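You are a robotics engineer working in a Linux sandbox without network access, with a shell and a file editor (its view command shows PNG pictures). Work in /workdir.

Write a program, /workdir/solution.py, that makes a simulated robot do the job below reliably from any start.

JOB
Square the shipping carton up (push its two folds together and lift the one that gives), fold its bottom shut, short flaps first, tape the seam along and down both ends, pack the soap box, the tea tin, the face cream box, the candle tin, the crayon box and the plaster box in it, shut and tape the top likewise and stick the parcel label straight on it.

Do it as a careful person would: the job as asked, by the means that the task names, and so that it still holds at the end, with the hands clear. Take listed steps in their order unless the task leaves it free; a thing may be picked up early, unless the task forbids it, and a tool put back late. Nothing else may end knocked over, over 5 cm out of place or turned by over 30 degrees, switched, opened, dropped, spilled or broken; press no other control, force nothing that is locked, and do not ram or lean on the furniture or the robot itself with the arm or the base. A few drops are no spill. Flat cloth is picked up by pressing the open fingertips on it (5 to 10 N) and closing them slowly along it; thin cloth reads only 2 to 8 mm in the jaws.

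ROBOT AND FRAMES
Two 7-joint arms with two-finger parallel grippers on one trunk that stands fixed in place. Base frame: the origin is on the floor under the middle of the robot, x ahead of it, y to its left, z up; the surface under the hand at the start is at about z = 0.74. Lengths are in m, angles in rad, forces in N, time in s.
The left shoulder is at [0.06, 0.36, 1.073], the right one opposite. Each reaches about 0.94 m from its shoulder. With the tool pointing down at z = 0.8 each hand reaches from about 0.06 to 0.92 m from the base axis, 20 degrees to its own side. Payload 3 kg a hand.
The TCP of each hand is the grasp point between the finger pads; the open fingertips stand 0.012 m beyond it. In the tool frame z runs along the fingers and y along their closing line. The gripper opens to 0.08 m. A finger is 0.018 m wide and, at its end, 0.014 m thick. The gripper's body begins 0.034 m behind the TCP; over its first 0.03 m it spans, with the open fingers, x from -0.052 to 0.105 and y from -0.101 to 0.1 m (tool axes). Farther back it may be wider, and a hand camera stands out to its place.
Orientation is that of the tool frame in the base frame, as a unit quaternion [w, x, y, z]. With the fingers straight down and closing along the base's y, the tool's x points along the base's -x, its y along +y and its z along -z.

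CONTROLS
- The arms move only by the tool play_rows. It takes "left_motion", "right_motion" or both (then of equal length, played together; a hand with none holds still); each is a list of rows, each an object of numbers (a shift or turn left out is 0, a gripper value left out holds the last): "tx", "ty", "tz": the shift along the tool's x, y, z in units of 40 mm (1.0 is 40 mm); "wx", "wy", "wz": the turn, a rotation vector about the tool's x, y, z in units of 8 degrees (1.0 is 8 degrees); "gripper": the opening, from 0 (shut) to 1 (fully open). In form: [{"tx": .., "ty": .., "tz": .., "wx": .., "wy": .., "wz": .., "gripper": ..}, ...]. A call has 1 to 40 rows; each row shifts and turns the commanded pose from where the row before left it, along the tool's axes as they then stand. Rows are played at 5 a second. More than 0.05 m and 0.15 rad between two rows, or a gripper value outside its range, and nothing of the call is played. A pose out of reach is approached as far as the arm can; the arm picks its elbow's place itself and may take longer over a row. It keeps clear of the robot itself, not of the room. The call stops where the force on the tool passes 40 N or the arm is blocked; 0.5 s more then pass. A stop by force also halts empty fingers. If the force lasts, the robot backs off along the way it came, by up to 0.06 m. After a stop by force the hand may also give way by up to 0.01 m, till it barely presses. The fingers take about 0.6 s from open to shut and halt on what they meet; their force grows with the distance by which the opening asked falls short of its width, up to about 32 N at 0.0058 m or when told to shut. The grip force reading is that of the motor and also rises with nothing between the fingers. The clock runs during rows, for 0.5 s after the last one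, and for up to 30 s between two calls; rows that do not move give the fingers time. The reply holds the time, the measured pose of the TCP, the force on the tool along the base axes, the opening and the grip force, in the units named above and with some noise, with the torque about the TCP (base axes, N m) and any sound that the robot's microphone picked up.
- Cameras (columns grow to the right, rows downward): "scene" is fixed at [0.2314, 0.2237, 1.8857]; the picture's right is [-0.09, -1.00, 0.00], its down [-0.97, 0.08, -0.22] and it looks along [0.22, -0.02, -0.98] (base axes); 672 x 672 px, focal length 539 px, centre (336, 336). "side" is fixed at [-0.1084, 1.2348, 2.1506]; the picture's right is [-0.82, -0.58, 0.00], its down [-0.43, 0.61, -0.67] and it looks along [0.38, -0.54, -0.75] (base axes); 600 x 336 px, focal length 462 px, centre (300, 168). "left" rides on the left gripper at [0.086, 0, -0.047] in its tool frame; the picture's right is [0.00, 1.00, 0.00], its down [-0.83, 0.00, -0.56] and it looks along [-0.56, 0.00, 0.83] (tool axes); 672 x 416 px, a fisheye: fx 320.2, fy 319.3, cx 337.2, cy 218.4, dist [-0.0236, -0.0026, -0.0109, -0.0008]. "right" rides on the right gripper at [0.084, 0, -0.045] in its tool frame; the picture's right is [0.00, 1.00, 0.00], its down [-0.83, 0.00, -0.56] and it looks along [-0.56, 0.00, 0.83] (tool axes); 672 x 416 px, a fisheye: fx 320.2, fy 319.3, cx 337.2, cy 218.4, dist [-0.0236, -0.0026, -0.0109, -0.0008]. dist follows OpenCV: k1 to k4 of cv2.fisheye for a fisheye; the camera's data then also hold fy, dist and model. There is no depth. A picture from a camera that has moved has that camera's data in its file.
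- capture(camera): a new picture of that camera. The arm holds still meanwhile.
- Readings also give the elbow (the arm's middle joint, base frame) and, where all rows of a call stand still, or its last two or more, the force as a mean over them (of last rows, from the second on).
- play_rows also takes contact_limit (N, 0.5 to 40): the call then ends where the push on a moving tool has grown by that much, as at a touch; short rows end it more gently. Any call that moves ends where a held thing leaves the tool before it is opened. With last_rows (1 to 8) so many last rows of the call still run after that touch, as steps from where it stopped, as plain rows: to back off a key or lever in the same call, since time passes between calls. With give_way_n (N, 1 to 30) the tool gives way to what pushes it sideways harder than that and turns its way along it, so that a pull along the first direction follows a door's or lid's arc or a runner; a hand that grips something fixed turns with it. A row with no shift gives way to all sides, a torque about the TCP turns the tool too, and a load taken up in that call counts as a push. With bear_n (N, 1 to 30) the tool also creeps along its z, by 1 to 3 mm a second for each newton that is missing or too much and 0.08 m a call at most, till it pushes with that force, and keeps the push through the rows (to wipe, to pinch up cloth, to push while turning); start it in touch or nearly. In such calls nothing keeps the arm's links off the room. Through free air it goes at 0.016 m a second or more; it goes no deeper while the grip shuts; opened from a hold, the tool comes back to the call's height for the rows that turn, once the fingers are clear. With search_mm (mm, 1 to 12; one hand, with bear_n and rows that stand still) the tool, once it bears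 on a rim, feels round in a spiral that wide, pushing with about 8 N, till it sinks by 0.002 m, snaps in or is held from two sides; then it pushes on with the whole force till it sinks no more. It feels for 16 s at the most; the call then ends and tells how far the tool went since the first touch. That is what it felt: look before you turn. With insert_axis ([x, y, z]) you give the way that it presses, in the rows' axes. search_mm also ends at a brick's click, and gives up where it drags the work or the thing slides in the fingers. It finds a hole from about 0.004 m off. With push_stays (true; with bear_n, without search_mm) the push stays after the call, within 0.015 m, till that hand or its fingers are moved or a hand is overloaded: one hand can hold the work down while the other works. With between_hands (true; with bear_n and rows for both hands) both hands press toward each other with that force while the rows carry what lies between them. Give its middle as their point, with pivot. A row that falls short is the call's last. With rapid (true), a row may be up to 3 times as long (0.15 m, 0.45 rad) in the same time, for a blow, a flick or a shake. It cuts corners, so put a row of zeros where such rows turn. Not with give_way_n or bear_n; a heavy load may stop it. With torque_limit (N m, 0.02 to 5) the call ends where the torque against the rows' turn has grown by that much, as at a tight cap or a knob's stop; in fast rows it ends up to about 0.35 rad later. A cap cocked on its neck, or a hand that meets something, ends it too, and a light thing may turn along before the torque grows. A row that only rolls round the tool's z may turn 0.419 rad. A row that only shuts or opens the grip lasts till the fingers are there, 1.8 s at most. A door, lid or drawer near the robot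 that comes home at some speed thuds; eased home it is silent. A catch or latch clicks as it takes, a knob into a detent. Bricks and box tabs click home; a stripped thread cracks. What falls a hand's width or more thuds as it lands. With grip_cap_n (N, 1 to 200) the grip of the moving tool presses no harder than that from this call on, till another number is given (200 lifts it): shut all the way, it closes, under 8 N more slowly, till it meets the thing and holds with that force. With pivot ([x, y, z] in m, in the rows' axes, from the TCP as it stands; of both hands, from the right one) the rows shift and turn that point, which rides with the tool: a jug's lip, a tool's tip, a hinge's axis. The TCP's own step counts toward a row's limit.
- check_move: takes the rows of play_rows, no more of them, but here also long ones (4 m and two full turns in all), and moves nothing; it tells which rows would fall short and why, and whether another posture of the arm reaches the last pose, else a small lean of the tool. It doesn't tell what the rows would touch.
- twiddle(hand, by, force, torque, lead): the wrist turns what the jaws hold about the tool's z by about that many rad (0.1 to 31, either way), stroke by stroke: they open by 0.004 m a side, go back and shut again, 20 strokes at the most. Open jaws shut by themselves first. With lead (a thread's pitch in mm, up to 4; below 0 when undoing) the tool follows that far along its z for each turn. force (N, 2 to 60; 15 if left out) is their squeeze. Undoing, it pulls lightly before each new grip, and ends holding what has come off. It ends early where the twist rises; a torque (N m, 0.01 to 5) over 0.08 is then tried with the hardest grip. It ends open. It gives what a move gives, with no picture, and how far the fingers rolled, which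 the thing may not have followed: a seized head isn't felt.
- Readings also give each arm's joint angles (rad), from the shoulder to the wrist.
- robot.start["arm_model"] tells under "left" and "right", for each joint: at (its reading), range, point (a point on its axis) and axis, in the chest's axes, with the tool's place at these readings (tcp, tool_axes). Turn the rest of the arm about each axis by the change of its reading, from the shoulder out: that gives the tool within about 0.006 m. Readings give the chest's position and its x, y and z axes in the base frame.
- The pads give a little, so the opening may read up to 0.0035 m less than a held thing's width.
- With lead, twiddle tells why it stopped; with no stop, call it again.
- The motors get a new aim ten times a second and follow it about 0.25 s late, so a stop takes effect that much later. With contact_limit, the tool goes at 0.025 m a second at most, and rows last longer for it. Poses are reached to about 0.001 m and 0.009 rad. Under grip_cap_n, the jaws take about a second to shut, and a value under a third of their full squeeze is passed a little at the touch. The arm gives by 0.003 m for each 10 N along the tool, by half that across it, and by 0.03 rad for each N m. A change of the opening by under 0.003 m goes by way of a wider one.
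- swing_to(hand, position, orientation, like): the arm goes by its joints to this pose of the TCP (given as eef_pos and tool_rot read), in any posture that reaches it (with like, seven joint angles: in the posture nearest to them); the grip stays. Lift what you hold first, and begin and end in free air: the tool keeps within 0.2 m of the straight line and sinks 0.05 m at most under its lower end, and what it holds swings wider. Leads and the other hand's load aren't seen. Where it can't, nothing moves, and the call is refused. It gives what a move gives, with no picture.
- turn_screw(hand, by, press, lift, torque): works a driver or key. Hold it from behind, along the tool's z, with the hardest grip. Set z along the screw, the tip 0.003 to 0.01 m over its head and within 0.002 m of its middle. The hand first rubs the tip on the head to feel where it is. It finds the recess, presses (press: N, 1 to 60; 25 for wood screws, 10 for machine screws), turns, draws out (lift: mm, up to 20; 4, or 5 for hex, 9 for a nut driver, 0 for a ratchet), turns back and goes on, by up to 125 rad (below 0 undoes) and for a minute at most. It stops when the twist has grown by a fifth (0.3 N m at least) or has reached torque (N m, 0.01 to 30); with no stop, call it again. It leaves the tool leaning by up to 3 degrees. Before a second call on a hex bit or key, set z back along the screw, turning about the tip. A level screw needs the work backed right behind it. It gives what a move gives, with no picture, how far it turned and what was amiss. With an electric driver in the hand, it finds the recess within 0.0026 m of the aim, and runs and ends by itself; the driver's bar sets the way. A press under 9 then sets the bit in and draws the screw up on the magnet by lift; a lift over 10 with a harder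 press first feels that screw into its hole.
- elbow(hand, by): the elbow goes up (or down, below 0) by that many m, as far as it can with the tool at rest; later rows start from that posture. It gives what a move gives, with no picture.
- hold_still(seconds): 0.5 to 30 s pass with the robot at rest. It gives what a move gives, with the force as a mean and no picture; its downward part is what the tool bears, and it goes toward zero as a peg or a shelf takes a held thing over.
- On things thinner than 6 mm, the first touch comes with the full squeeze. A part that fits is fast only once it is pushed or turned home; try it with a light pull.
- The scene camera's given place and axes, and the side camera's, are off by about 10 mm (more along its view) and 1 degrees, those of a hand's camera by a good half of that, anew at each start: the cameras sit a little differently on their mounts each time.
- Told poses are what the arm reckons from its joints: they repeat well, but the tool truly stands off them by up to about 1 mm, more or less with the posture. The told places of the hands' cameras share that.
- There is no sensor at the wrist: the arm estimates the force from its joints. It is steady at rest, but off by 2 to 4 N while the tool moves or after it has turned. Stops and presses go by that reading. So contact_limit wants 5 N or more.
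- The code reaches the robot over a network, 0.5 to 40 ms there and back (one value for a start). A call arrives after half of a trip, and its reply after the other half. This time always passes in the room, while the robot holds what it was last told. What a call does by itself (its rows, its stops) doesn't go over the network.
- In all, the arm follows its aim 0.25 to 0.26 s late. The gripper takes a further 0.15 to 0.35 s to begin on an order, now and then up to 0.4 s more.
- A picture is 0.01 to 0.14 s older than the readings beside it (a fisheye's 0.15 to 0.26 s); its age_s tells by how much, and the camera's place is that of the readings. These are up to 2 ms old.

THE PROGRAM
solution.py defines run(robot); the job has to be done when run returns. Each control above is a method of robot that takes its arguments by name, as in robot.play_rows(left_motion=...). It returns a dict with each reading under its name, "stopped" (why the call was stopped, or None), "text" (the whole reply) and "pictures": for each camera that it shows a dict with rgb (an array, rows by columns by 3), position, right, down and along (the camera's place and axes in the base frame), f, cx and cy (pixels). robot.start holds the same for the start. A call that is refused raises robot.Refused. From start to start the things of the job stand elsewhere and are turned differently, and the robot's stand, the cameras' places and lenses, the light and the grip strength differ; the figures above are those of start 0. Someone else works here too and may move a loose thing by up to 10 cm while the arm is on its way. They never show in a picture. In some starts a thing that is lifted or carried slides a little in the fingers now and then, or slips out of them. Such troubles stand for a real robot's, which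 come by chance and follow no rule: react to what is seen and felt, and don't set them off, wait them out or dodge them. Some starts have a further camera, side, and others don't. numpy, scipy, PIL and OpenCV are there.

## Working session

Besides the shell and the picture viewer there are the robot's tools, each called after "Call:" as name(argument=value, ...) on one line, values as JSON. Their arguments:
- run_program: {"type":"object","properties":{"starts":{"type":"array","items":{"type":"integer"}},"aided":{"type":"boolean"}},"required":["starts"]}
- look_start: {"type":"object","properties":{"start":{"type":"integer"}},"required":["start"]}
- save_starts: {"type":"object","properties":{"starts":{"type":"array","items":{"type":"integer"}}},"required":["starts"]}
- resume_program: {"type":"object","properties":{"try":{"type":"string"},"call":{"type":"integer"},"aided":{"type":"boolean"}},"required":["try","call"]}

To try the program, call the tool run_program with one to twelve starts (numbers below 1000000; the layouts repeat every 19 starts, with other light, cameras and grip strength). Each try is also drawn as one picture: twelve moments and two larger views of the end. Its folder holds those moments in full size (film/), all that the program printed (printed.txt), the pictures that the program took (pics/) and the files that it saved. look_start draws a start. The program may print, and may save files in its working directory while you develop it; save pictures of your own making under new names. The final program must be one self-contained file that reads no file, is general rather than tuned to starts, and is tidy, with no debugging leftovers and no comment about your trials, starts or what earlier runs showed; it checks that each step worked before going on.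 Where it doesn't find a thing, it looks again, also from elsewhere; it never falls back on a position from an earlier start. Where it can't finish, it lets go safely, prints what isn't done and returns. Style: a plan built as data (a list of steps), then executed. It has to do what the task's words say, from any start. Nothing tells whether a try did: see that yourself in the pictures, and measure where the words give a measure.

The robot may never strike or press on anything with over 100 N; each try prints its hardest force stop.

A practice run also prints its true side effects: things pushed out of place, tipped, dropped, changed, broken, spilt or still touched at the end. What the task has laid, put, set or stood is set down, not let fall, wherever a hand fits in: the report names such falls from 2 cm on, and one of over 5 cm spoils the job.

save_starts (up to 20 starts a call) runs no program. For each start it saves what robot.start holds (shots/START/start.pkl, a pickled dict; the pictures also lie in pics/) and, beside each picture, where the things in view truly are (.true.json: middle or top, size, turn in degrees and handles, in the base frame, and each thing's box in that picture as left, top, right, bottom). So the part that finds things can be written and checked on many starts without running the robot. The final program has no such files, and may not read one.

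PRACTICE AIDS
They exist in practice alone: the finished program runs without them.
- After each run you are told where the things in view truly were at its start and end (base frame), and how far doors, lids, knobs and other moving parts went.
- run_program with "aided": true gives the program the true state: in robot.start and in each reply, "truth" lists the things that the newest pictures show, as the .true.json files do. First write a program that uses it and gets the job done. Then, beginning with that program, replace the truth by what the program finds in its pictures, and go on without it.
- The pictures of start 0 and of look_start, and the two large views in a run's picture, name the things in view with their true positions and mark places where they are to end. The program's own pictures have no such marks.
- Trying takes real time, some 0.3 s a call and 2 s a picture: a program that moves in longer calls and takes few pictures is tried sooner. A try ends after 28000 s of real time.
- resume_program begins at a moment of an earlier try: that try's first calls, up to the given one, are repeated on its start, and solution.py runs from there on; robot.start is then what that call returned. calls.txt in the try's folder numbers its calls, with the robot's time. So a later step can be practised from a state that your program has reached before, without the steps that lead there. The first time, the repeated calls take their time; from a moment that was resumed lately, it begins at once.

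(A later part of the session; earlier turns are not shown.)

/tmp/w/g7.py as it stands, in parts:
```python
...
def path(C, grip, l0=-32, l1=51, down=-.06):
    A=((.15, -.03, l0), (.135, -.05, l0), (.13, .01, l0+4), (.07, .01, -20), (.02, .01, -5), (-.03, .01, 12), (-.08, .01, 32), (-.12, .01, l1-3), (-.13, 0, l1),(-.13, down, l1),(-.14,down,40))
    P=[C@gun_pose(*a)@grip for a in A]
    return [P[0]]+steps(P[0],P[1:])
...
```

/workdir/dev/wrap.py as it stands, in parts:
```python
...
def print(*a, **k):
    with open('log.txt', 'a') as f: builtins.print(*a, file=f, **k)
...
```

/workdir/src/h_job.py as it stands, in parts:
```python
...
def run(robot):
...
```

Call:
run_program(starts=[1026,1027,1028,1029,1030,1031,1032,1033])

```text
start 1026: the program ran to its end; ended at 889 s after 546 calls; force stops 0; side effects: none; picture: runs/087_start1026/film.png
truly, at the start (base frame, m): shipping carton middle [0.477, 0.24, 0.742], turned -110.0 degrees; soap box middle [0.54, 0.597, 0.758], turned 8.0 degrees; shipping carton inside top [0.435, 0.255, 0.828], turned -110.0 degrees; tea tin middle [0.64, 0.606, 0.765], turned 25.0 degrees; face cream box middle [0.739, 0.616, 0.765], turned 1.0 degrees; candle tin middle [0.548, 0.511, 0.761], turned -30.0 degrees; crayon box middle [0.648, 0.521, 0.754], turned 3.0 degrees; plaster box middle [0.747, 0.53, 0.757], turned 9.0 degrees; parcel label middle [0.479, -0.321, 0.815], turned -106.0 degrees; shipping carton back wall middle [0.419, 0.08, 0.752], turned to 178.0 degrees (shut 90.0, open 0.0); shipping carton back top flap middle [0.508, 0.048, 0.752], turned to 0.0 degrees (shut 90.0, open 0.0); shipping carton back bottom flap middle [0.331, 0.111, 0.752], turned to 0.0 degrees (shut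 90.0, open 0.0); shipping carton left bottom flap middle [0.404, 0.303, 0.749], turned to 0.0 degrees (shut 90.0, open 0.0); blue tape gun middle [0.472, -0.166, 0.769], turned 3.0 degrees; picking tray middle [0.644, 0.564, 0.747], turned 5.0 degrees; shipping carton front bottom flap middle [0.388, 0.271, 0.742], turned to 0.0 degrees (shut 90.0, open 0.0)
truly, at the end (base frame, m): shipping carton middle [0.369, 0.232, 0.792], turned 16.0 degrees; soap box middle [0.479, 0.132, 0.761], turned 104.0 degrees; shipping carton inside top [0.392, 0.148, 0.748], turned 16.0 degrees; tea tin middle [0.467, 0.211, 0.768], turned 29.0 degrees; face cream box middle [0.296, 0.168, 0.768], turned 1.0 degrees; candle tin middle [0.382, 0.187, 0.76], turned -30.0 degrees; crayon box middle [0.316, 0.088, 0.757], turned -75.0 degrees; plaster box middle [0.402, 0.11, 0.756], turned -75.0 degrees; parcel label middle [0.396, 0.105, 0.845], turned -74.0 degrees; shipping carton front top flap middle [0.38, 0.19, 0.843], turned to 90.1 degrees (shut 90.0, open 0.0); shipping carton left top flap middle [0.317, 0.128, 0.839], turned to 89.9 degrees (shut 90.0, open 0.0); shipping carton back top flap middle [0.406, 0.107, 0.843], turned to 90.1 degrees (shut 90.0, open 0.0); shipping carton right top flap middle [0.469, 0.169, 0.839], turned to 89.9 degrees (shut 90.0, open 0.0); shipping carton left wall middle [0.276, 0.116, 0.792], turned to 89.1 degrees (shut 90.0, open 0.0); shipping carton back wall middle [0.418, 0.065, 0.792], turned to 90.9 degrees (shut 90.0, open 0.0); shipping carton right wall middle [0.511, 0.181, 0.792], turned to 89.1 degrees (shut 90.0, open 0.0)
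truly, parts that move: shipping carton back wall turns from 90 (shut) to 0 (open) degrees: 178 at the start, 45 to 178 on the way, 90.9 at the end; shipping carton back top flap turns from 90 (shut) to 0 (open) degrees: 0 at the start, -86.7 to 90.3 on the way, 90.1 at the end; shipping carton back bottom flap turns from 90 (shut) to 0 (open) degrees: 0 at the start, -1.4 to 90.3 on the way, 90 at the end; shipping carton left bottom flap turns from 90 (shut) to 0 (open) degrees: 0 at the start, 0 to 127.9 on the way, 89.7 at the end; shipping carton front bottom flap turns from 90 (shut) to 0 (open) degrees: 0 at the start, -1.4 to 90.3 on the way, 90 at the end; shipping carton left wall turns from 90 (shut) to 0 (open) degrees: 2 at the start, 2 to 135 on the way, 89.1 at the end; shipping carton right wall turns from 90 (shut) to 0 (open) degrees: 2 at the start, 2 to 89.5 on the way, 89.1 at the end; shipping carton front top flap turns from 90 (shut) to 0 (open) degrees: 0 at the start, -86.9 to 90.3 on the way, 90.1 at the end
The parcel is packed, taped and labelled.

start 1027: the program ran to its end; ended at 890 s after 537 calls; force stops 0; side effects: none; picture: runs/087_start1027/film.png
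truly, at the start (base frame, m): shipping carton middle [0.385, 0.177, 0.742], turned -75.0 degrees; soap box middle [0.531, 0.447, 0.758], turned 127.0 degrees; shipping carton inside top [0.342, 0.165, 0.828], turned -75.0 degrees; tea tin middle [0.475, 0.53, 0.765], turned 144.0 degrees; face cream box middle [0.418, 0.612, 0.765], turned 120.0 degrees; candle tin middle [0.602, 0.496, 0.761], turned 89.0 degrees; crayon box middle [0.545, 0.578, 0.754], turned 122.0 degrees; plaster box middle [0.489, 0.661, 0.757], turned 128.0 degrees; parcel label middle [0.494, -0.325, 0.815], turned -91.0 degrees; shipping carton back top flap middle [0.52, 0.038, 0.752], turned to 0.0 degrees (shut 90.0, open 0.0); shipping carton front top flap middle [0.475, 0.202, 0.742], turned to 0.0 degrees (shut 90.0, open 0.0); shipping carton back wall middle [0.43, 0.013, 0.752], turned to 178.0 degrees (shut 90.0, open 0.0); shipping carton left top flap middle [0.462, 0.234, 0.749], turned to 0.0 degrees (shut 90.0, open 0.0); carton leaflet middle [0.802, 0.221, 0.873], turned -88.0 degrees; shipping carton left wall middle [0.375, 0.21, 0.749], turned to 2.0 degrees (shut 90.0, open 0.0); shipping carton back bottom flap middle [0.339, -0.012, 0.752], turned to 0.0 degrees (shut 90.0, open 0.0)
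truly, at the end (base frame, m): shipping carton middle [0.356, 0.227, 0.792], turned 14.0 degrees; soap box middle [0.468, 0.128, 0.761], turned 104.0 degrees; shipping carton inside top [0.377, 0.143, 0.748], turned 14.0 degrees; tea tin middle [0.454, 0.202, 0.768], turned 152.0 degrees; face cream box middle [0.282, 0.166, 0.768], turned 82.0 degrees; candle tin middle [0.367, 0.179, 0.76], turned 89.0 degrees; crayon box middle [0.299, 0.087, 0.757], turned 104.0 degrees; plaster box middle [0.384, 0.107, 0.756], turned 104.0 degrees; parcel label middle [0.383, 0.1, 0.845], turned -76.0 degrees; shipping carton front top flap middle [0.366, 0.185, 0.843], turned to 90.1 degrees (shut 90.0, open 0.0); shipping carton left top flap middle [0.302, 0.124, 0.839], turned to 89.9 degrees (shut 90.0, open 0.0); shipping carton back top flap middle [0.39, 0.101, 0.843], turned to 90.2 degrees (shut 90.0, open 0.0); shipping carton right top flap middle [0.454, 0.162, 0.839], turned to 89.9 degrees (shut 90.0, open 0.0); shipping carton left wall middle [0.26, 0.113, 0.792], turned to 89.0 degrees (shut 90.0, open 0.0); shipping carton back wall middle [0.4, 0.059, 0.792], turned to 91.0 degrees (shut 90.0, open 0.0); shipping carton right wall middle [0.496, 0.173, 0.792], turned to 89.0 degrees (shut 90.0, open 0.0)
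truly, parts that move: shipping carton back top flap turns from 90 (shut) to 0 (open) degrees: 0 at the start, -86.3 to 90.3 on the way, 90.2 at the end; shipping carton front top flap turns from 90 (shut) to 0 (open) degrees: 0 at the start, -87.2 to 90.3 on the way, 90.1 at the end; shipping carton back wall turns from 90 (shut) to 0 (open) degrees: 178 at the start, 45 to 178 on the way, 91 at the end; shipping carton left top flap turns from 90 (shut) to 0 (open) degrees: 0 at the start, -89.6 to 116.7 on the way, 89.9 at the end; shipping carton left wall turns from 90 (shut) to 0 (open) degrees: 2 at the start, 2 to 135 on the way, 89 at the end; shipping carton back bottom flap turns from 90 (shut) to 0 (open) degrees: 0 at the start, -1.4 to 90.3 on the way, 90 at the end; shipping carton right top flap turns from 90 (shut) to 0 (open) degrees: -0 at the start, -90.5 to 117.5 on the way, 89.9 at the end; shipping carton right bottom flap turns from 90 (shut) to 0 (open) degrees: -0 at the start, -0 to 125.8 on the way, 89.7 at the end
The parcel is packed, taped and labelled.

start 1028: the program ran to its end; ended at 878 s after 551 calls; force stops 0; side effects: none; picture: runs/087_start1028/film.png
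truly, at the start (base frame, m): shipping carton middle [0.635, 0.011, 0.742], turned -85.0 degrees; soap box middle [0.483, 0.234, 0.758], turned 100.0 degrees; shipping carton inside top [0.591, 0.006, 0.828], turned -85.0 degrees; tea tin middle [0.471, 0.333, 0.765], turned 117.0 degrees; face cream box middle [0.459, 0.432, 0.765], turned 93.0 degrees; candle tin middle [0.568, 0.244, 0.761], turned 62.0 degrees; crayon box middle [0.557, 0.343, 0.754], turned 95.0 degrees; plaster box middle [0.545, 0.443, 0.757], turned 101.0 degrees; parcel label middle [0.625, -0.524, 0.815], turned -88.0 degrees; shipping carton back bottom flap middle [0.558, -0.167, 0.752], turned to 0.0 degrees (shut 90.0, open 0.0); shipping carton front bottom flap middle [0.542, 0.002, 0.742], turned to 0.0 degrees (shut 90.0, open 0.0); shipping carton back wall middle [0.651, -0.159, 0.752], turned to 178.0 degrees (shut 90.0, open 0.0); shipping carton left bottom flap middle [0.542, 0.037, 0.749], turned to 0.0 degrees (shut 90.0, open 0.0); shipping carton left wall middle [0.632, 0.046, 0.749], turned to 2.0 degrees (shut 90.0, open 0.0); picking tray middle [0.514, 0.338, 0.747], turned 97.0 degrees; shipping carton back top flap middle [0.745, -0.15, 0.752], turned to 0.0 degrees (shut 90.0, open 0.0)
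truly, at the end (base frame, m): shipping carton middle [0.538, 0.105, 0.792], turned -4.0 degrees; soap box middle [0.615, -0.031, 0.761], turned 84.0 degrees; shipping carton inside top [0.532, 0.018, 0.748], turned -4.0 degrees; tea tin middle [0.622, 0.052, 0.768], turned 122.0 degrees; face cream box middle [0.446, 0.063, 0.768], turned 72.0 degrees; candle tin middle [0.534, 0.053, 0.76], turned -63.0 degrees; crayon box middle [0.441, -0.017, 0.757], turned 87.0 degrees; plaster box middle [0.529, -0.023, 0.756], turned 86.0 degrees; parcel label middle [0.519, -0.021, 0.845], turned -95.0 degrees; shipping carton back top flap middle [0.531, -0.026, 0.843], turned to 90.1 degrees (shut 90.0, open 0.0); shipping carton front top flap middle [0.535, 0.061, 0.843], turned to 90.1 degrees (shut 90.0, open 0.0); shipping carton left top flap middle [0.454, 0.024, 0.839], turned to 89.9 degrees (shut 90.0, open 0.0); shipping carton back wall middle [0.528, -0.069, 0.792], turned to 90.8 degrees (shut 90.0, open 0.0); shipping carton left wall middle [0.411, 0.026, 0.792], turned to 89.2 degrees (shut 90.0, open 0.0); shipping carton right top flap middle [0.611, 0.012, 0.839], turned to 89.9 degrees (shut 90.0, open 0.0); shipping carton back bottom flap middle [0.531, -0.026, 0.742], turned to 90.0 degrees (shut 90.0, open 0.0)
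truly, parts that move: shipping carton back bottom flap turns from 90 (shut) to 0 (open) degrees: 0 at the start, -1.5 to 90.3 on the way, 90 at the end; shipping carton front bottom flap turns from 90 (shut) to 0 (open) degrees: 0 at the start, -1.5 to 90.3 on the way, 90 at the end; shipping carton back wall turns from 90 (shut) to 0 (open) degrees: 178 at the start, 45 to 178 on the way, 90.8 at the end; shipping carton left bottom flap turns from 90 (shut) to 0 (open) degrees: 0 at the start, 0 to 124.7 on the way, 89.7 at the end; shipping carton left wall turns from 90 (shut) to 0 (open) degrees: 2 at the start, 2 to 135 on the way, 89.2 at the end; shipping carton back top flap turns from 90 (shut) to 0 (open) degrees: 0 at the start, -86.2 to 90.3 on the way, 90.1 at the end; shipping carton left top flap turns from 90 (shut) to 0 (open) degrees: 0 at the start, -91.1 to 116.1 on the way, 89.9 at the end; shipping carton front top flap turns from 90 (shut) to 0 (open) degrees: 0 at the start, -86.8 to 90.3 on the way, 90.1 at the end
Trouble in the step 'pack the soap box': stopped in row 3 (left hand): the held thing left the tool; the commanded pose is now the measured one
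The parcel is packed, taped and labelled.

start 1029: the program ran to its end; ended at 804 s after 505 calls; force stops 0; side effects: none; picture: runs/087_start1029/film.png
truly, at the start (base frame, m): shipping carton middle [0.599, 0.059, 0.742], turned -82.0 degrees; soap box middle [0.561, 0.328, 0.758], turned 59.0 degrees; shipping carton inside top [0.555, 0.052, 0.828], turned -82.0 degrees; tea tin middle [0.617, 0.41, 0.765], turned 76.0 degrees; face cream box middle [0.674, 0.493, 0.765], turned 52.0 degrees; candle tin middle [0.632, 0.279, 0.761], turned 21.0 degrees; crayon box middle [0.689, 0.362, 0.754], turned 54.0 degrees; plaster box middle [0.745, 0.444, 0.757], turned 60.0 degrees; parcel label middle [0.691, -0.481, 0.815], turned -80.0 degrees; shipping carton back bottom flap middle [0.53, -0.123, 0.752], turned to 0.0 degrees (shut 90.0, open 0.0); shipping carton front bottom flap middle [0.506, 0.045, 0.742], turned to 0.0 degrees (shut 90.0, open 0.0); shipping carton left bottom flap middle [0.505, 0.081, 0.749], turned to 0.0 degrees (shut 90.0, open 0.0); shipping carton back wall middle [0.623, -0.11, 0.752], turned to 178.0 degrees (shut 90.0, open 0.0); picking tray middle [0.653, 0.386, 0.747], turned 56.0 degrees; shipping carton left wall middle [0.594, 0.093, 0.749], turned to 2.0 degrees (shut 90.0, open 0.0); shipping carton back top flap middle [0.716, -0.097, 0.752], turned to 0.0 degrees (shut 90.0, open 0.0)
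truly, at the end (base frame, m): shipping carton middle [0.578, 0.123, 0.792], turned -7.0 degrees; soap box middle [0.65, -0.012, 0.761], turned 83.0 degrees; shipping carton inside top [0.568, 0.037, 0.748], turned -7.0 degrees; face cream box middle [0.486, 0.089, 0.768], turned 68.0 degrees; candle tin middle [0.573, 0.075, 0.76], turned 118.0 degrees; crayon box middle [0.475, 0.009, 0.757], turned 85.0 degrees; plaster box middle [0.564, -0.002, 0.756], turned 83.0 degrees; parcel label middle [0.558, -0.002, 0.845], turned -96.0 degrees; shipping carton back top flap middle [0.566, -0.007, 0.843], turned to 90.1 degrees (shut 90.0, open 0.0); shipping carton front top flap middle [0.573, 0.08, 0.843], turned to 90.1 degrees (shut 90.0, open 0.0); shipping carton left top flap middle [0.491, 0.047, 0.839], turned to 89.9 degrees (shut 90.0, open 0.0); shipping carton back wall middle [0.56, -0.05, 0.792], turned to 91.0 degrees (shut 90.0, open 0.0); shipping carton right top flap middle [0.647, 0.027, 0.839], turned to 89.9 degrees (shut 90.0, open 0.0); shipping carton left wall middle [0.448, 0.051, 0.792], turned to 89.0 degrees (shut 90.0, open 0.0); shipping carton back bottom flap middle [0.566, -0.007, 0.742], turned to 90.0 degrees (shut 90.0, open 0.0); shipping carton left bottom flap middle [0.491, 0.047, 0.745], turned to 89.7 degrees (shut 90.0, open 0.0)
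truly, parts that move: shipping carton back bottom flap turns from 90 (shut) to 0 (open) degrees: 0 at the start, -1.4 to 90.3 on the way, 90 at the end; shipping carton front bottom flap turns from 90 (shut) to 0 (open) degrees: 0 at the start, -1.5 to 90.3 on the way, 90 at the end; shipping carton left bottom flap turns from 90 (shut) to 0 (open) degrees: 0 at the start, 0 to 126.9 on the way, 89.7 at the end; shipping carton back wall turns from 90 (shut) to 0 (open) degrees: 178 at the start, 45 to 178 on the way, 91 at the end; shipping carton left wall turns from 90 (shut) to 0 (open) degrees: 2 at the start, 2 to 135 on the way, 89 at the end; shipping carton back top flap turns from 90 (shut) to 0 (open) degrees: 0 at the start, -86 to 90.3 on the way, 90.1 at the end; shipping carton left top flap turns from 90 (shut) to 0 (open) degrees: 0 at the start, -90.3 to 115.4 on the way, 89.9 at the end; shipping carton front top flap turns from 90 (shut) to 0 (open) degrees: 0 at the start, -85.3 to 90.3 on the way, 90.1 at the end
The parcel is packed, taped and labelled.

start 1030: the program ran to its end; ended at 832 s after 502 calls; force stops 0; side effects: none; picture: runs/087_start1030/film.png
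truly, at the start (base frame, m): shipping carton middle [0.602, 0.167, 0.742], turned -97.0 degrees; soap box middle [0.665, 0.49, 0.758], turned 11.0 degrees; shipping carton inside top [0.558, 0.173, 0.828], turned -97.0 degrees; tea tin middle [0.764, 0.504, 0.765], turned 28.0 degrees; face cream box middle [0.863, 0.518, 0.765], turned 4.0 degrees; candle tin middle [0.677, 0.405, 0.761], turned -27.0 degrees; crayon box middle [0.776, 0.419, 0.754], turned 6.0 degrees; plaster box middle [0.875, 0.433, 0.757], turned 12.0 degrees; parcel label middle [0.722, -0.429, 0.815], turned -79.0 degrees; shipping carton back bottom flap middle [0.488, 0.01, 0.752], turned to 0.0 degrees (shut 90.0, open 0.0); shipping carton back wall middle [0.582, -0.001, 0.752], turned to 178.0 degrees (shut 90.0, open 0.0); shipping carton back top flap middle [0.675, -0.012, 0.752], turned to 0.0 degrees (shut 90.0, open 0.0); shipping carton front bottom flap middle [0.509, 0.179, 0.742], turned to 0.0 degrees (shut 90.0, open 0.0); shipping carton left bottom flap middle [0.517, 0.213, 0.749], turned to 0.0 degrees (shut 90.0, open 0.0); blue tape gun middle [0.659, -0.26, 0.769], turned -1.0 degrees; shipping carton left wall middle [0.606, 0.202, 0.749], turned to 2.0 degrees (shut 90.0, open 0.0)
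truly, at the end (base frame, m): shipping carton middle [0.576, 0.12, 0.792], turned -8.0 degrees; soap box middle [0.645, -0.016, 0.761], turned 81.0 degrees; shipping carton inside top [0.565, 0.034, 0.748], turned -8.0 degrees; tea tin middle [0.659, 0.066, 0.768], turned 45.0 degrees; face cream box middle [0.486, 0.087, 0.768], turned 67.0 degrees; candle tin middle [0.572, 0.073, 0.76], turned -20.0 degrees; crayon box middle [0.472, 0.012, 0.757], turned 82.0 degrees; plaster box middle [0.562, -0.001, 0.756], turned -98.0 degrees; parcel label middle [0.555, -0.005, 0.845], turned -98.0 degrees; shipping carton back top flap middle [0.562, -0.01, 0.843], turned to 90.2 degrees (shut 90.0, open 0.0); shipping carton front top flap middle [0.571, 0.077, 0.843], turned to 90.1 degrees (shut 90.0, open 0.0); shipping carton left top flap middle [0.488, 0.045, 0.839], turned to 89.9 degrees (shut 90.0, open 0.0); shipping carton back wall middle [0.556, -0.053, 0.792], turned to 91.2 degrees (shut 90.0, open 0.0); shipping carton left wall middle [0.446, 0.05, 0.792], turned to 88.8 degrees (shut 90.0, open 0.0); shipping carton right top flap middle [0.644, 0.022, 0.839], turned to 89.9 degrees (shut 90.0, open 0.0); shipping carton left bottom flap middle [0.488, 0.045, 0.745], turned to 89.7 degrees (shut 90.0, open 0.0)
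truly, parts that move: shipping carton back bottom flap turns from 90 (shut) to 0 (open) degrees: 0 at the start, -1.4 to 90.3 on the way, 90 at the end; shipping carton back wall turns from 90 (shut) to 0 (open) degrees: 178 at the start, 45 to 178 on the way, 91.2 at the end; shipping carton back top flap turns from 90 (shut) to 0 (open) degrees: 0 at the start, -85.1 to 90.3 on the way, 90.2 at the end; shipping carton front bottom flap turns from 90 (shut) to 0 (open) degrees: 0 at the start, -1.4 to 90.3 on the way, 90 at the end; shipping carton left bottom flap turns from 90 (shut) to 0 (open) degrees: 0 at the start, 0 to 124.8 on the way, 89.7 at the end; shipping carton left wall turns from 90 (shut) to 0 (open) degrees: 2 at the start, 2 to 135 on the way, 88.8 at the end; shipping carton front top flap turns from 90 (shut) to 0 (open) degrees: 0 at the start, -86.3 to 90.3 on the way, 90.1 at the end; shipping carton left top flap turns from 90 (shut) to 0 (open) degrees: 0 at the start, -90.7 to 115.2 on the way, 89.9 at the end
The parcel is packed, taped and labelled.

start 1031: the program ran to its end; ended at 864 s after 521 calls; force stops 0; side effects: none; picture: runs/087_start1031/film.png
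truly, at the start (base frame, m): shipping carton middle [0.583, 0.26, 0.742], turned -90.0 degrees; soap box middle [0.705, 0.693, 0.758], turned -45.0 degrees; shipping carton inside top [0.538, 0.26, 0.828], turned -90.0 degrees; tea tin middle [0.773, 0.619, 0.765], turned -28.0 degrees; face cream box middle [0.84, 0.545, 0.765], turned -52.0 degrees; candle tin middle [0.642, 0.635, 0.761], turned -83.0 degrees; crayon box middle [0.709, 0.561, 0.754], turned -50.0 degrees; plaster box middle [0.776, 0.487, 0.757], turned -44.0 degrees; parcel label middle [0.632, -0.28, 0.815], turned -90.0 degrees; shipping carton back bottom flap middle [0.489, 0.09, 0.752], turned to 0.0 degrees (shut 90.0, open 0.0); shipping carton back wall middle [0.583, 0.09, 0.752], turned to 178.0 degrees (shut 90.0, open 0.0); shipping carton front bottom flap middle [0.489, 0.26, 0.742], turned to 0.0 degrees (shut 90.0, open 0.0); shipping carton back top flap middle [0.677, 0.09, 0.752], turned to 0.0 degrees (shut 90.0, open 0.0); shipping carton left bottom flap middle [0.493, 0.295, 0.749], turned to 0.0 degrees (shut 90.0, open 0.0); shipping carton left wall middle [0.583, 0.295, 0.749], turned to 2.0 degrees (shut 90.0, open 0.0); blue tape gun middle [0.598, -0.124, 0.769], turned 0.0 degrees
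truly, at the end (base frame, m): shipping carton middle [0.523, 0.168, 0.792], turned -1.0 degrees; soap box middle [0.604, 0.038, 0.761], turned -92.0 degrees; shipping carton inside top [0.521, 0.081, 0.748], turned -1.0 degrees; tea tin middle [0.609, 0.116, 0.768], turned -28.0 degrees; face cream box middle [0.432, 0.122, 0.768], turned -16.0 degrees; candle tin middle [0.521, 0.118, 0.76], turned -84.0 degrees; crayon box middle [0.43, 0.042, 0.757], turned -86.0 degrees; plaster box middle [0.519, 0.042, 0.756], turned -92.0 degrees; parcel label middle [0.506, 0.041, 0.845], turned -92.0 degrees; shipping carton back top flap middle [0.521, 0.038, 0.843], turned to 90.2 degrees (shut 90.0, open 0.0); shipping carton front top flap middle [0.522, 0.125, 0.843], turned to 90.1 degrees (shut 90.0, open 0.0); shipping carton left top flap middle [0.443, 0.083, 0.839], turned to 89.9 degrees (shut 90.0, open 0.0); shipping carton back wall middle [0.52, -0.006, 0.792], turned to 90.5 degrees (shut 90.0, open 0.0); shipping carton left wall middle [0.399, 0.084, 0.792], turned to 89.5 degrees (shut 90.0, open 0.0); shipping carton right top flap middle [0.6, 0.079, 0.839], turned to 89.9 degrees (shut 90.0, open 0.0); shipping carton back bottom flap middle [0.521, 0.038, 0.742], turned to 90.0 degrees (shut 90.0, open 0.0)
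truly, parts that move: shipping carton back bottom flap turns from 90 (shut) to 0 (open) degrees: 0 at the start, -1.3 to 90.3 on the way, 90 at the end; shipping carton back wall turns from 90 (shut) to 0 (open) degrees: 178 at the start, 45 to 178 on the way, 90.5 at the end; shipping carton front bottom flap turns from 90 (shut) to 0 (open) degrees: 0 at the start, 0 to 90.3 on the way, 90 at the end; shipping carton back top flap turns from 90 (shut) to 0 (open) degrees: 0 at the start, -86.9 to 90.3 on the way, 90.2 at the end; shipping carton left bottom flap turns from 90 (shut) to 0 (open) degrees: 0 at the start, 0 to 126.2 on the way, 89.7 at the end; shipping carton left wall turns from 90 (shut) to 0 (open) degrees: 2 at the start, 2 to 135 on the way, 89.5 at the end; shipping carton left top flap turns from 90 (shut) to 0 (open) degrees: 0 at the start, -89.8 to 114.3 on the way, 89.9 at the end; shipping carton right bottom flap turns from 90 (shut) to 0 (open) degrees: -0 at the start, -0 to 124.6 on the way, 89.8 at the end
The parcel is packed, taped and labelled.

start 1032: the program ran to its end; ended at 897 s after 543 calls; force stops 1, the hardest at 40 N; side effects: none; picture: runs/087_start1032/film.png
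truly, at the start (base frame, m): shipping carton middle [0.483, 0.16, 0.742], turned -90.0 degrees; soap box middle [0.446, 0.473, 0.758], turned 41.0 degrees; shipping carton inside top [0.438, 0.16, 0.828], turned -90.0 degrees; tea tin middle [0.525, 0.534, 0.765], turned 58.0 degrees; face cream box middle [0.604, 0.595, 0.765], turned 34.0 degrees; candle tin middle [0.498, 0.405, 0.761], turned 3.0 degrees; crayon box middle [0.577, 0.466, 0.754], turned 36.0 degrees; plaster box middle [0.656, 0.527, 0.757], turned 42.0 degrees; parcel label middle [0.532, -0.38, 0.815], turned -90.0 degrees; picking tray middle [0.551, 0.5, 0.747], turned 38.0 degrees; shipping carton back top flap middle [0.577, -0.01, 0.752], turned to 0.0 degrees (shut 90.0, open 0.0); shipping carton back wall middle [0.483, -0.01, 0.752], turned to 178.0 degrees (shut 90.0, open 0.0); shipping carton right wall middle [0.483, -0.045, 0.745], turned to 2.0 degrees (shut 90.0, open 0.0); shipping carton front top flap middle [0.577, 0.16, 0.742], turned to 0.0 degrees (shut 90.0, open 0.0); shipping carton back bottom flap middle [0.389, -0.01, 0.752], turned to 0.0 degrees (shut 90.0, open 0.0); shipping carton left top flap middle [0.573, 0.195, 0.749], turned to 0.0 degrees (shut 90.0, open 0.0)
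truly, at the end (base frame, m): shipping carton middle [0.402, 0.244, 0.792], turned 11.0 degrees; soap box middle [0.514, 0.137, 0.761], turned 96.0 degrees; shipping carton inside top [0.418, 0.158, 0.748], turned 11.0 degrees; tea tin middle [0.5, 0.214, 0.768], turned 57.0 degrees; face cream box middle [0.326, 0.184, 0.768], turned -4.0 degrees; candle tin middle [0.413, 0.198, 0.76], turned -92.0 degrees; crayon box middle [0.338, 0.107, 0.757], turned 101.0 degrees; plaster box middle [0.425, 0.12, 0.756], turned 100.0 degrees; parcel label middle [0.422, 0.12, 0.845], turned -80.0 degrees; shipping carton front top flap middle [0.41, 0.201, 0.843], turned to 90.1 degrees (shut 90.0, open 0.0); shipping carton left top flap middle [0.342, 0.145, 0.839], turned to 89.9 degrees (shut 90.0, open 0.0); shipping carton back top flap middle [0.428, 0.116, 0.843], turned to 90.2 degrees (shut 90.0, open 0.0); shipping carton right top flap middle [0.497, 0.173, 0.839], turned to 89.9 degrees (shut 90.0, open 0.0); shipping carton back wall middle [0.436, 0.073, 0.792], turned to 90.8 degrees (shut 90.0, open 0.0); shipping carton left wall middle [0.3, 0.136, 0.792], turned to 89.2 degrees (shut 90.0, open 0.0); shipping carton right wall middle [0.539, 0.181, 0.792], turned to 89.2 degrees (shut 90.0, open 0.0)
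truly, parts that move: shipping carton back top flap turns from 90 (shut) to 0 (open) degrees: 0 at the start, -86.7 to 90.3 on the way, 90.2 at the end; shipping carton back wall turns from 90 (shut) to 0 (open) degrees: 178 at the start, 45 to 178 on the way, 90.8 at the end; shipping carton right wall turns from 90 (shut) to 0 (open) degrees: 2 at the start, 2 to 135 on the way, 89.2 at the end; shipping carton front top flap turns from 90 (shut) to 0 (open) degrees: 0 at the start, -88.1 to 90.3 on the way, 90.1 at the end; shipping carton back bottom flap turns from 90 (shut) to 0 (open) degrees: 0 at the start, -1.4 to 90.3 on the way, 90 at the end; shipping carton left top flap turns from 90 (shut) to 0 (open) degrees: 0 at the start, -89.6 to 113.8 on the way, 89.9 at the end; shipping carton right bottom flap turns from 90 (shut) to 0 (open) degrees: -0 at the start, -0 to 123.2 on the way, 89.7 at the end; shipping carton left wall turns from 90 (shut) to 0 (open) degrees: 2 at the start, 2 to 101.5 on the way, 89.2 at the end
Trouble in the step 'square the carton up': stopped in row 18 (left hand): the force on the tool passed its limit at 40 N (the readings are from after the stop); the commanded pose is now the measured one
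The parcel is packed, taped and labelled.

start 1033: the program ran to its end; ended at 942 s after 565 calls; force stops 1, the hardest at 40 N; side effects: none; picture: runs/087_start1033/film.png
truly, at the start (base frame, m): shipping carton middle [0.531, 0.157, 0.742], turned -74.0 degrees; soap box middle [0.704, 0.499, 0.758], turned -141.0 degrees; shipping carton inside top [0.488, 0.145, 0.828], turned -74.0 degrees; tea tin middle [0.623, 0.44, 0.765], turned -124.0 degrees; face cream box middle [0.543, 0.381, 0.765], turned -148.0 degrees; candle tin middle [0.653, 0.569, 0.761], turned -179.0 degrees; crayon box middle [0.573, 0.51, 0.754], turned -146.0 degrees; plaster box middle [0.492, 0.451, 0.757], turned -140.0 degrees; parcel label middle [0.61, -0.374, 0.815], turned -102.0 degrees; shipping carton back bottom flap middle [0.486, -0.032, 0.752], turned to 0.0 degrees (shut 90.0, open 0.0); shipping carton back wall middle [0.577, -0.007, 0.752], turned to 178.0 degrees (shut 90.0, open 0.0); shipping carton front bottom flap middle [0.441, 0.132, 0.742], turned to 0.0 degrees (shut 90.0, open 0.0); shipping carton left bottom flap middle [0.435, 0.167, 0.749], turned to 0.0 degrees (shut 90.0, open 0.0); shipping carton left wall middle [0.522, 0.191, 0.749], turned to 2.0 degrees (shut 90.0, open 0.0); shipping carton back top flap middle [0.667, 0.018, 0.752], turned to 0.0 degrees (shut 90.0, open 0.0); shipping carton front top flap middle [0.621, 0.182, 0.742], turned to 0.0 degrees (shut 90.0, open 0.0)
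truly, at the end (base frame, m): shipping carton middle [0.409, 0.222, 0.792], turned 13.0 degrees; soap box middle [0.514, 0.117, 0.761], turned -80.0 degrees; shipping carton inside top [0.427, 0.137, 0.748], turned 13.0 degrees; tea tin middle [0.506, 0.198, 0.768], turned -119.0 degrees; face cream box middle [0.334, 0.16, 0.768], turned 88.0 degrees; candle tin middle [0.421, 0.175, 0.76], turned 179.0 degrees; crayon box middle [0.349, 0.08, 0.757], turned -76.0 degrees; plaster box middle [0.436, 0.102, 0.756], turned -78.0 degrees; parcel label middle [0.433, 0.097, 0.845], turned -77.0 degrees; shipping carton front top flap middle [0.418, 0.179, 0.843], turned to 90.1 degrees (shut 90.0, open 0.0); shipping carton left top flap middle [0.351, 0.12, 0.839], turned to 89.8 degrees (shut 90.0, open 0.0); shipping carton back top flap middle [0.439, 0.095, 0.843], turned to 90.1 degrees (shut 90.0, open 0.0); shipping carton right top flap middle [0.505, 0.154, 0.839], turned to 89.8 degrees (shut 90.0, open 0.0); shipping carton back wall middle [0.448, 0.052, 0.792], turned to 90.8 degrees (shut 90.0, open 0.0); shipping carton left wall middle [0.309, 0.111, 0.792], turned to 89.2 degrees (shut 90.0, open 0.0); shipping carton right wall middle [0.547, 0.163, 0.792], turned to 89.2 degrees (shut 90.0, open 0.0)
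truly, parts that move: shipping carton back bottom flap turns from 90 (shut) to 0 (open) degrees: 0 at the start, -1.2 to 90.3 on the way, 90 at the end; shipping carton back wall turns from 90 (shut) to 0 (open) degrees: 178 at the start, 45 to 178 on the way, 90.8 at the end; shipping carton front bottom flap turns from 90 (shut) to 0 (open) degrees: 0 at the start, -0.5 to 90.3 on the way, 90 at the end; shipping carton left bottom flap turns from 90 (shut) to 0 (open) degrees: 0 at the start, 0 to 127.9 on the way, 89.7 at the end; shipping carton left wall turns from 90 (shut) to 0 (open) degrees: 2 at the start, 2 to 101.3 on the way, 89.2 at the end; shipping carton back top flap turns from 90 (shut) to 0 (open) degrees: 0 at the start, -85.5 to 90.3 on the way, 90.1 at the end; shipping carton front top flap turns from 90 (shut) to 0 (open) degrees: 0 at the start, -86.4 to 90.3 on the way, 90.1 at the end; shipping carton left top flap turns from 90 (shut) to 0 (open) degrees: 0 at the start, -89.9 to 114.2 on the way, 89.8 at the end
Trouble in the step 'square the carton up': the carton is not square
Trouble in the step 'square the carton up': stopped in row 18 (left hand): the force on the tool passed its limit at 40 N (the readings are from after the stop); the commanded pose is now the measured one
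The parcel is packed, taped and labelled.
```

```bash
cd /workdir; cp -r src bak/src_2048; cp solution.py bak/solution_087.py; ls dev; cat dev/mont.py; sed -n 1,12p runs/087_start1026/calls.txt | cut -c1-200; ls runs/087_start1026/pics/*.png | xargs -n1 basename | tr '\n' ' '; ls runs/087_start1026/film
```

```text
aid.py
cam.py
data.py
dry.py
dryall
e1.py
e10.py
e11.py
e12.py
e13.py
e14.py
e15.py
e16.py
e2.py
e3.py
e4.py
e5.py
e6.py
e7.py
e8.py
e9.py
exe.py
fake.py
found.pkl
kin.py
known.py
last
lay.py
layouts.pkl
lg
lib0.py
load.py
mkstate.py
mont.py
res
sounds.py
sub.py
sum
tapes.py
wrap.py
x1.py
x_drop.py
x_free.py
x_label.py
x_snap.py
#!/usr/bin/env python3
"""mont.py out cols scale gamma files..."""
import sys, numpy as np
from PIL import Image, ImageDraw
out,cols,sc,gam=sys.argv[1],int(sys.argv[2]),float(sys.argv[3]),float(sys.argv[4])
ims=[]
for f in sys.argv[5:]:
    crop=None
    if ':' in f: f,c=f.split(':'); crop=tuple(map(int,c.split(',')))
    im=Image.open(f).convert('RGB')
    if crop: im=im.crop(crop)
    im=im.resize((int(im.width*sc),int(im.height*sc)),Image.LANCZOS)
    im=Image.fromarray((255*(np.asarray(im)/255.)**gam).astype('uint8'))
    ImageDraw.Draw(im).text((3,3),f.split('/')[-1],fill=(255,255,0)); ims.append(im)
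w=max(i.width for i in ims);h=max(i.height for i in ims)
W=Image.new('RGB',(w*min(cols,len(ims)),h*((len(ims)+cols-1)//cols)))
for i,im in enumerate(ims): W.paste(im,(w*(i%cols),h*(i//cols)))
W.save('/workdir/pics/'+out+'.png')
1 2.1 s play_rows
2 3.1 s hold_still
3 3.2 s capture
4 3.2 s capture
5 5.7 s play_rows
6 6.8 s hold_still
7 6.8 s capture
8 6.8 s capture
9 9.7 s play_rows
10 10.7 s hold_still
11 10.8 s capture
12 10.8 s capture
000_left.png 000_right.png 000_scene.png 000_side.png 003_left.png 004_right.png 008_left.png 009_right.png 013_left.png 014_right.png 017_left.png 018_right.png 022_left.png 023_right.png 027_left.png 028_right.png 037_left.png 038_right.png 068_left.png 069_right.png 084_left.png 085_right.png 099_left.png 100_right.png 109_left.png 110_right.png 135_right.png 139_right.png 190_right.png 199_left.png 200_right.png 204_left.png 205_right.png 220_left.png 221_right.png 231_left.png 232_right.png 242_left.png 243_right.png 250_left.png 251_right.png 259_left.png 260_right.png 266_left.png 272_left.png 277_right.png 290_left.png 293_left.png 298_left.png 306_right.png 318_left.png 321_left.png 327_left.png 332_right.png 345_left.png 351_left.png 356_left.png 361_right.png 370_left.png 373_left.png 378_left.png 383_right.png 396_left.png 399_left.png 406_left.png 411_right.png 420_left.png 427_left.png 428_right.png 436_left.png 437_right.png 444_left.png 445_right.png 467_right.png 470_right.png 517_right.png 527_left.png 528_right.png 531_left.png 532_right.png 535_right.png 544_left.png 556_left.png 593_left.png 594_right.png 596_left.png 597_right.png 00_0s.png
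01_51s.png
02_75s.png
03_115s.png
04_161s.png
05_231s.png
06_287s.png
07_397s.png
08_491s.png
09_674s.png
10_791s.png
11_889s.png
```

```bash
cd /workdir; cat > dev/proof.py <<'E'
"""proof.py out dirs... : tape check and label pictures of clean runs"""
import sys,glob,os,re,subprocess
files=[]
for d in sys.argv[2:]:
    P=sorted((p for p in glob.glob(d+'/pics/*.png') if '/000_' not in p),key=lambda p:int(os.path.basename(p).split('_')[0]))
    N=[int(os.path.basename(p).split('_')[0]) for p in P]
    s=''.join('L' if 'left' in p else 'R' for p in P)
    ks=[k for k in range(len(P)-4) if s[k:k+5]=='RLRLR' and N[k+2]==N[k+1]+1 and N[k+4]==N[k+3]+1 and N[k+3]-N[k+2]<8 and s[k-1]=='R']
    print(d,[N[k+3] for k in ks])
    files+=[p+':90,0,590,380' for k in (ks[0],ks[-1]) for p in P[k+3:k+5]]+[P[-1]+':90,0,590,380']
subprocess.run(['python3','dev/mont.py',sys.argv[1],'5','0.72','0.55']+files)
E
python3 dev/proof.py p1 runs/087_start102[6-9]; python3 dev/proof.py p2 runs/087_start103*
```

```text
runs/087_start1026 [204, 531]
runs/087_start1027 [190, 518]
runs/087_start1028 [177, 539]
runs/087_start1029 [490]
runs/087_start1030 [172, 478]
runs/087_start1031 [184, 493]
runs/087_start1032 [207, 526]
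runs/087_start1033 [242, 550]
```

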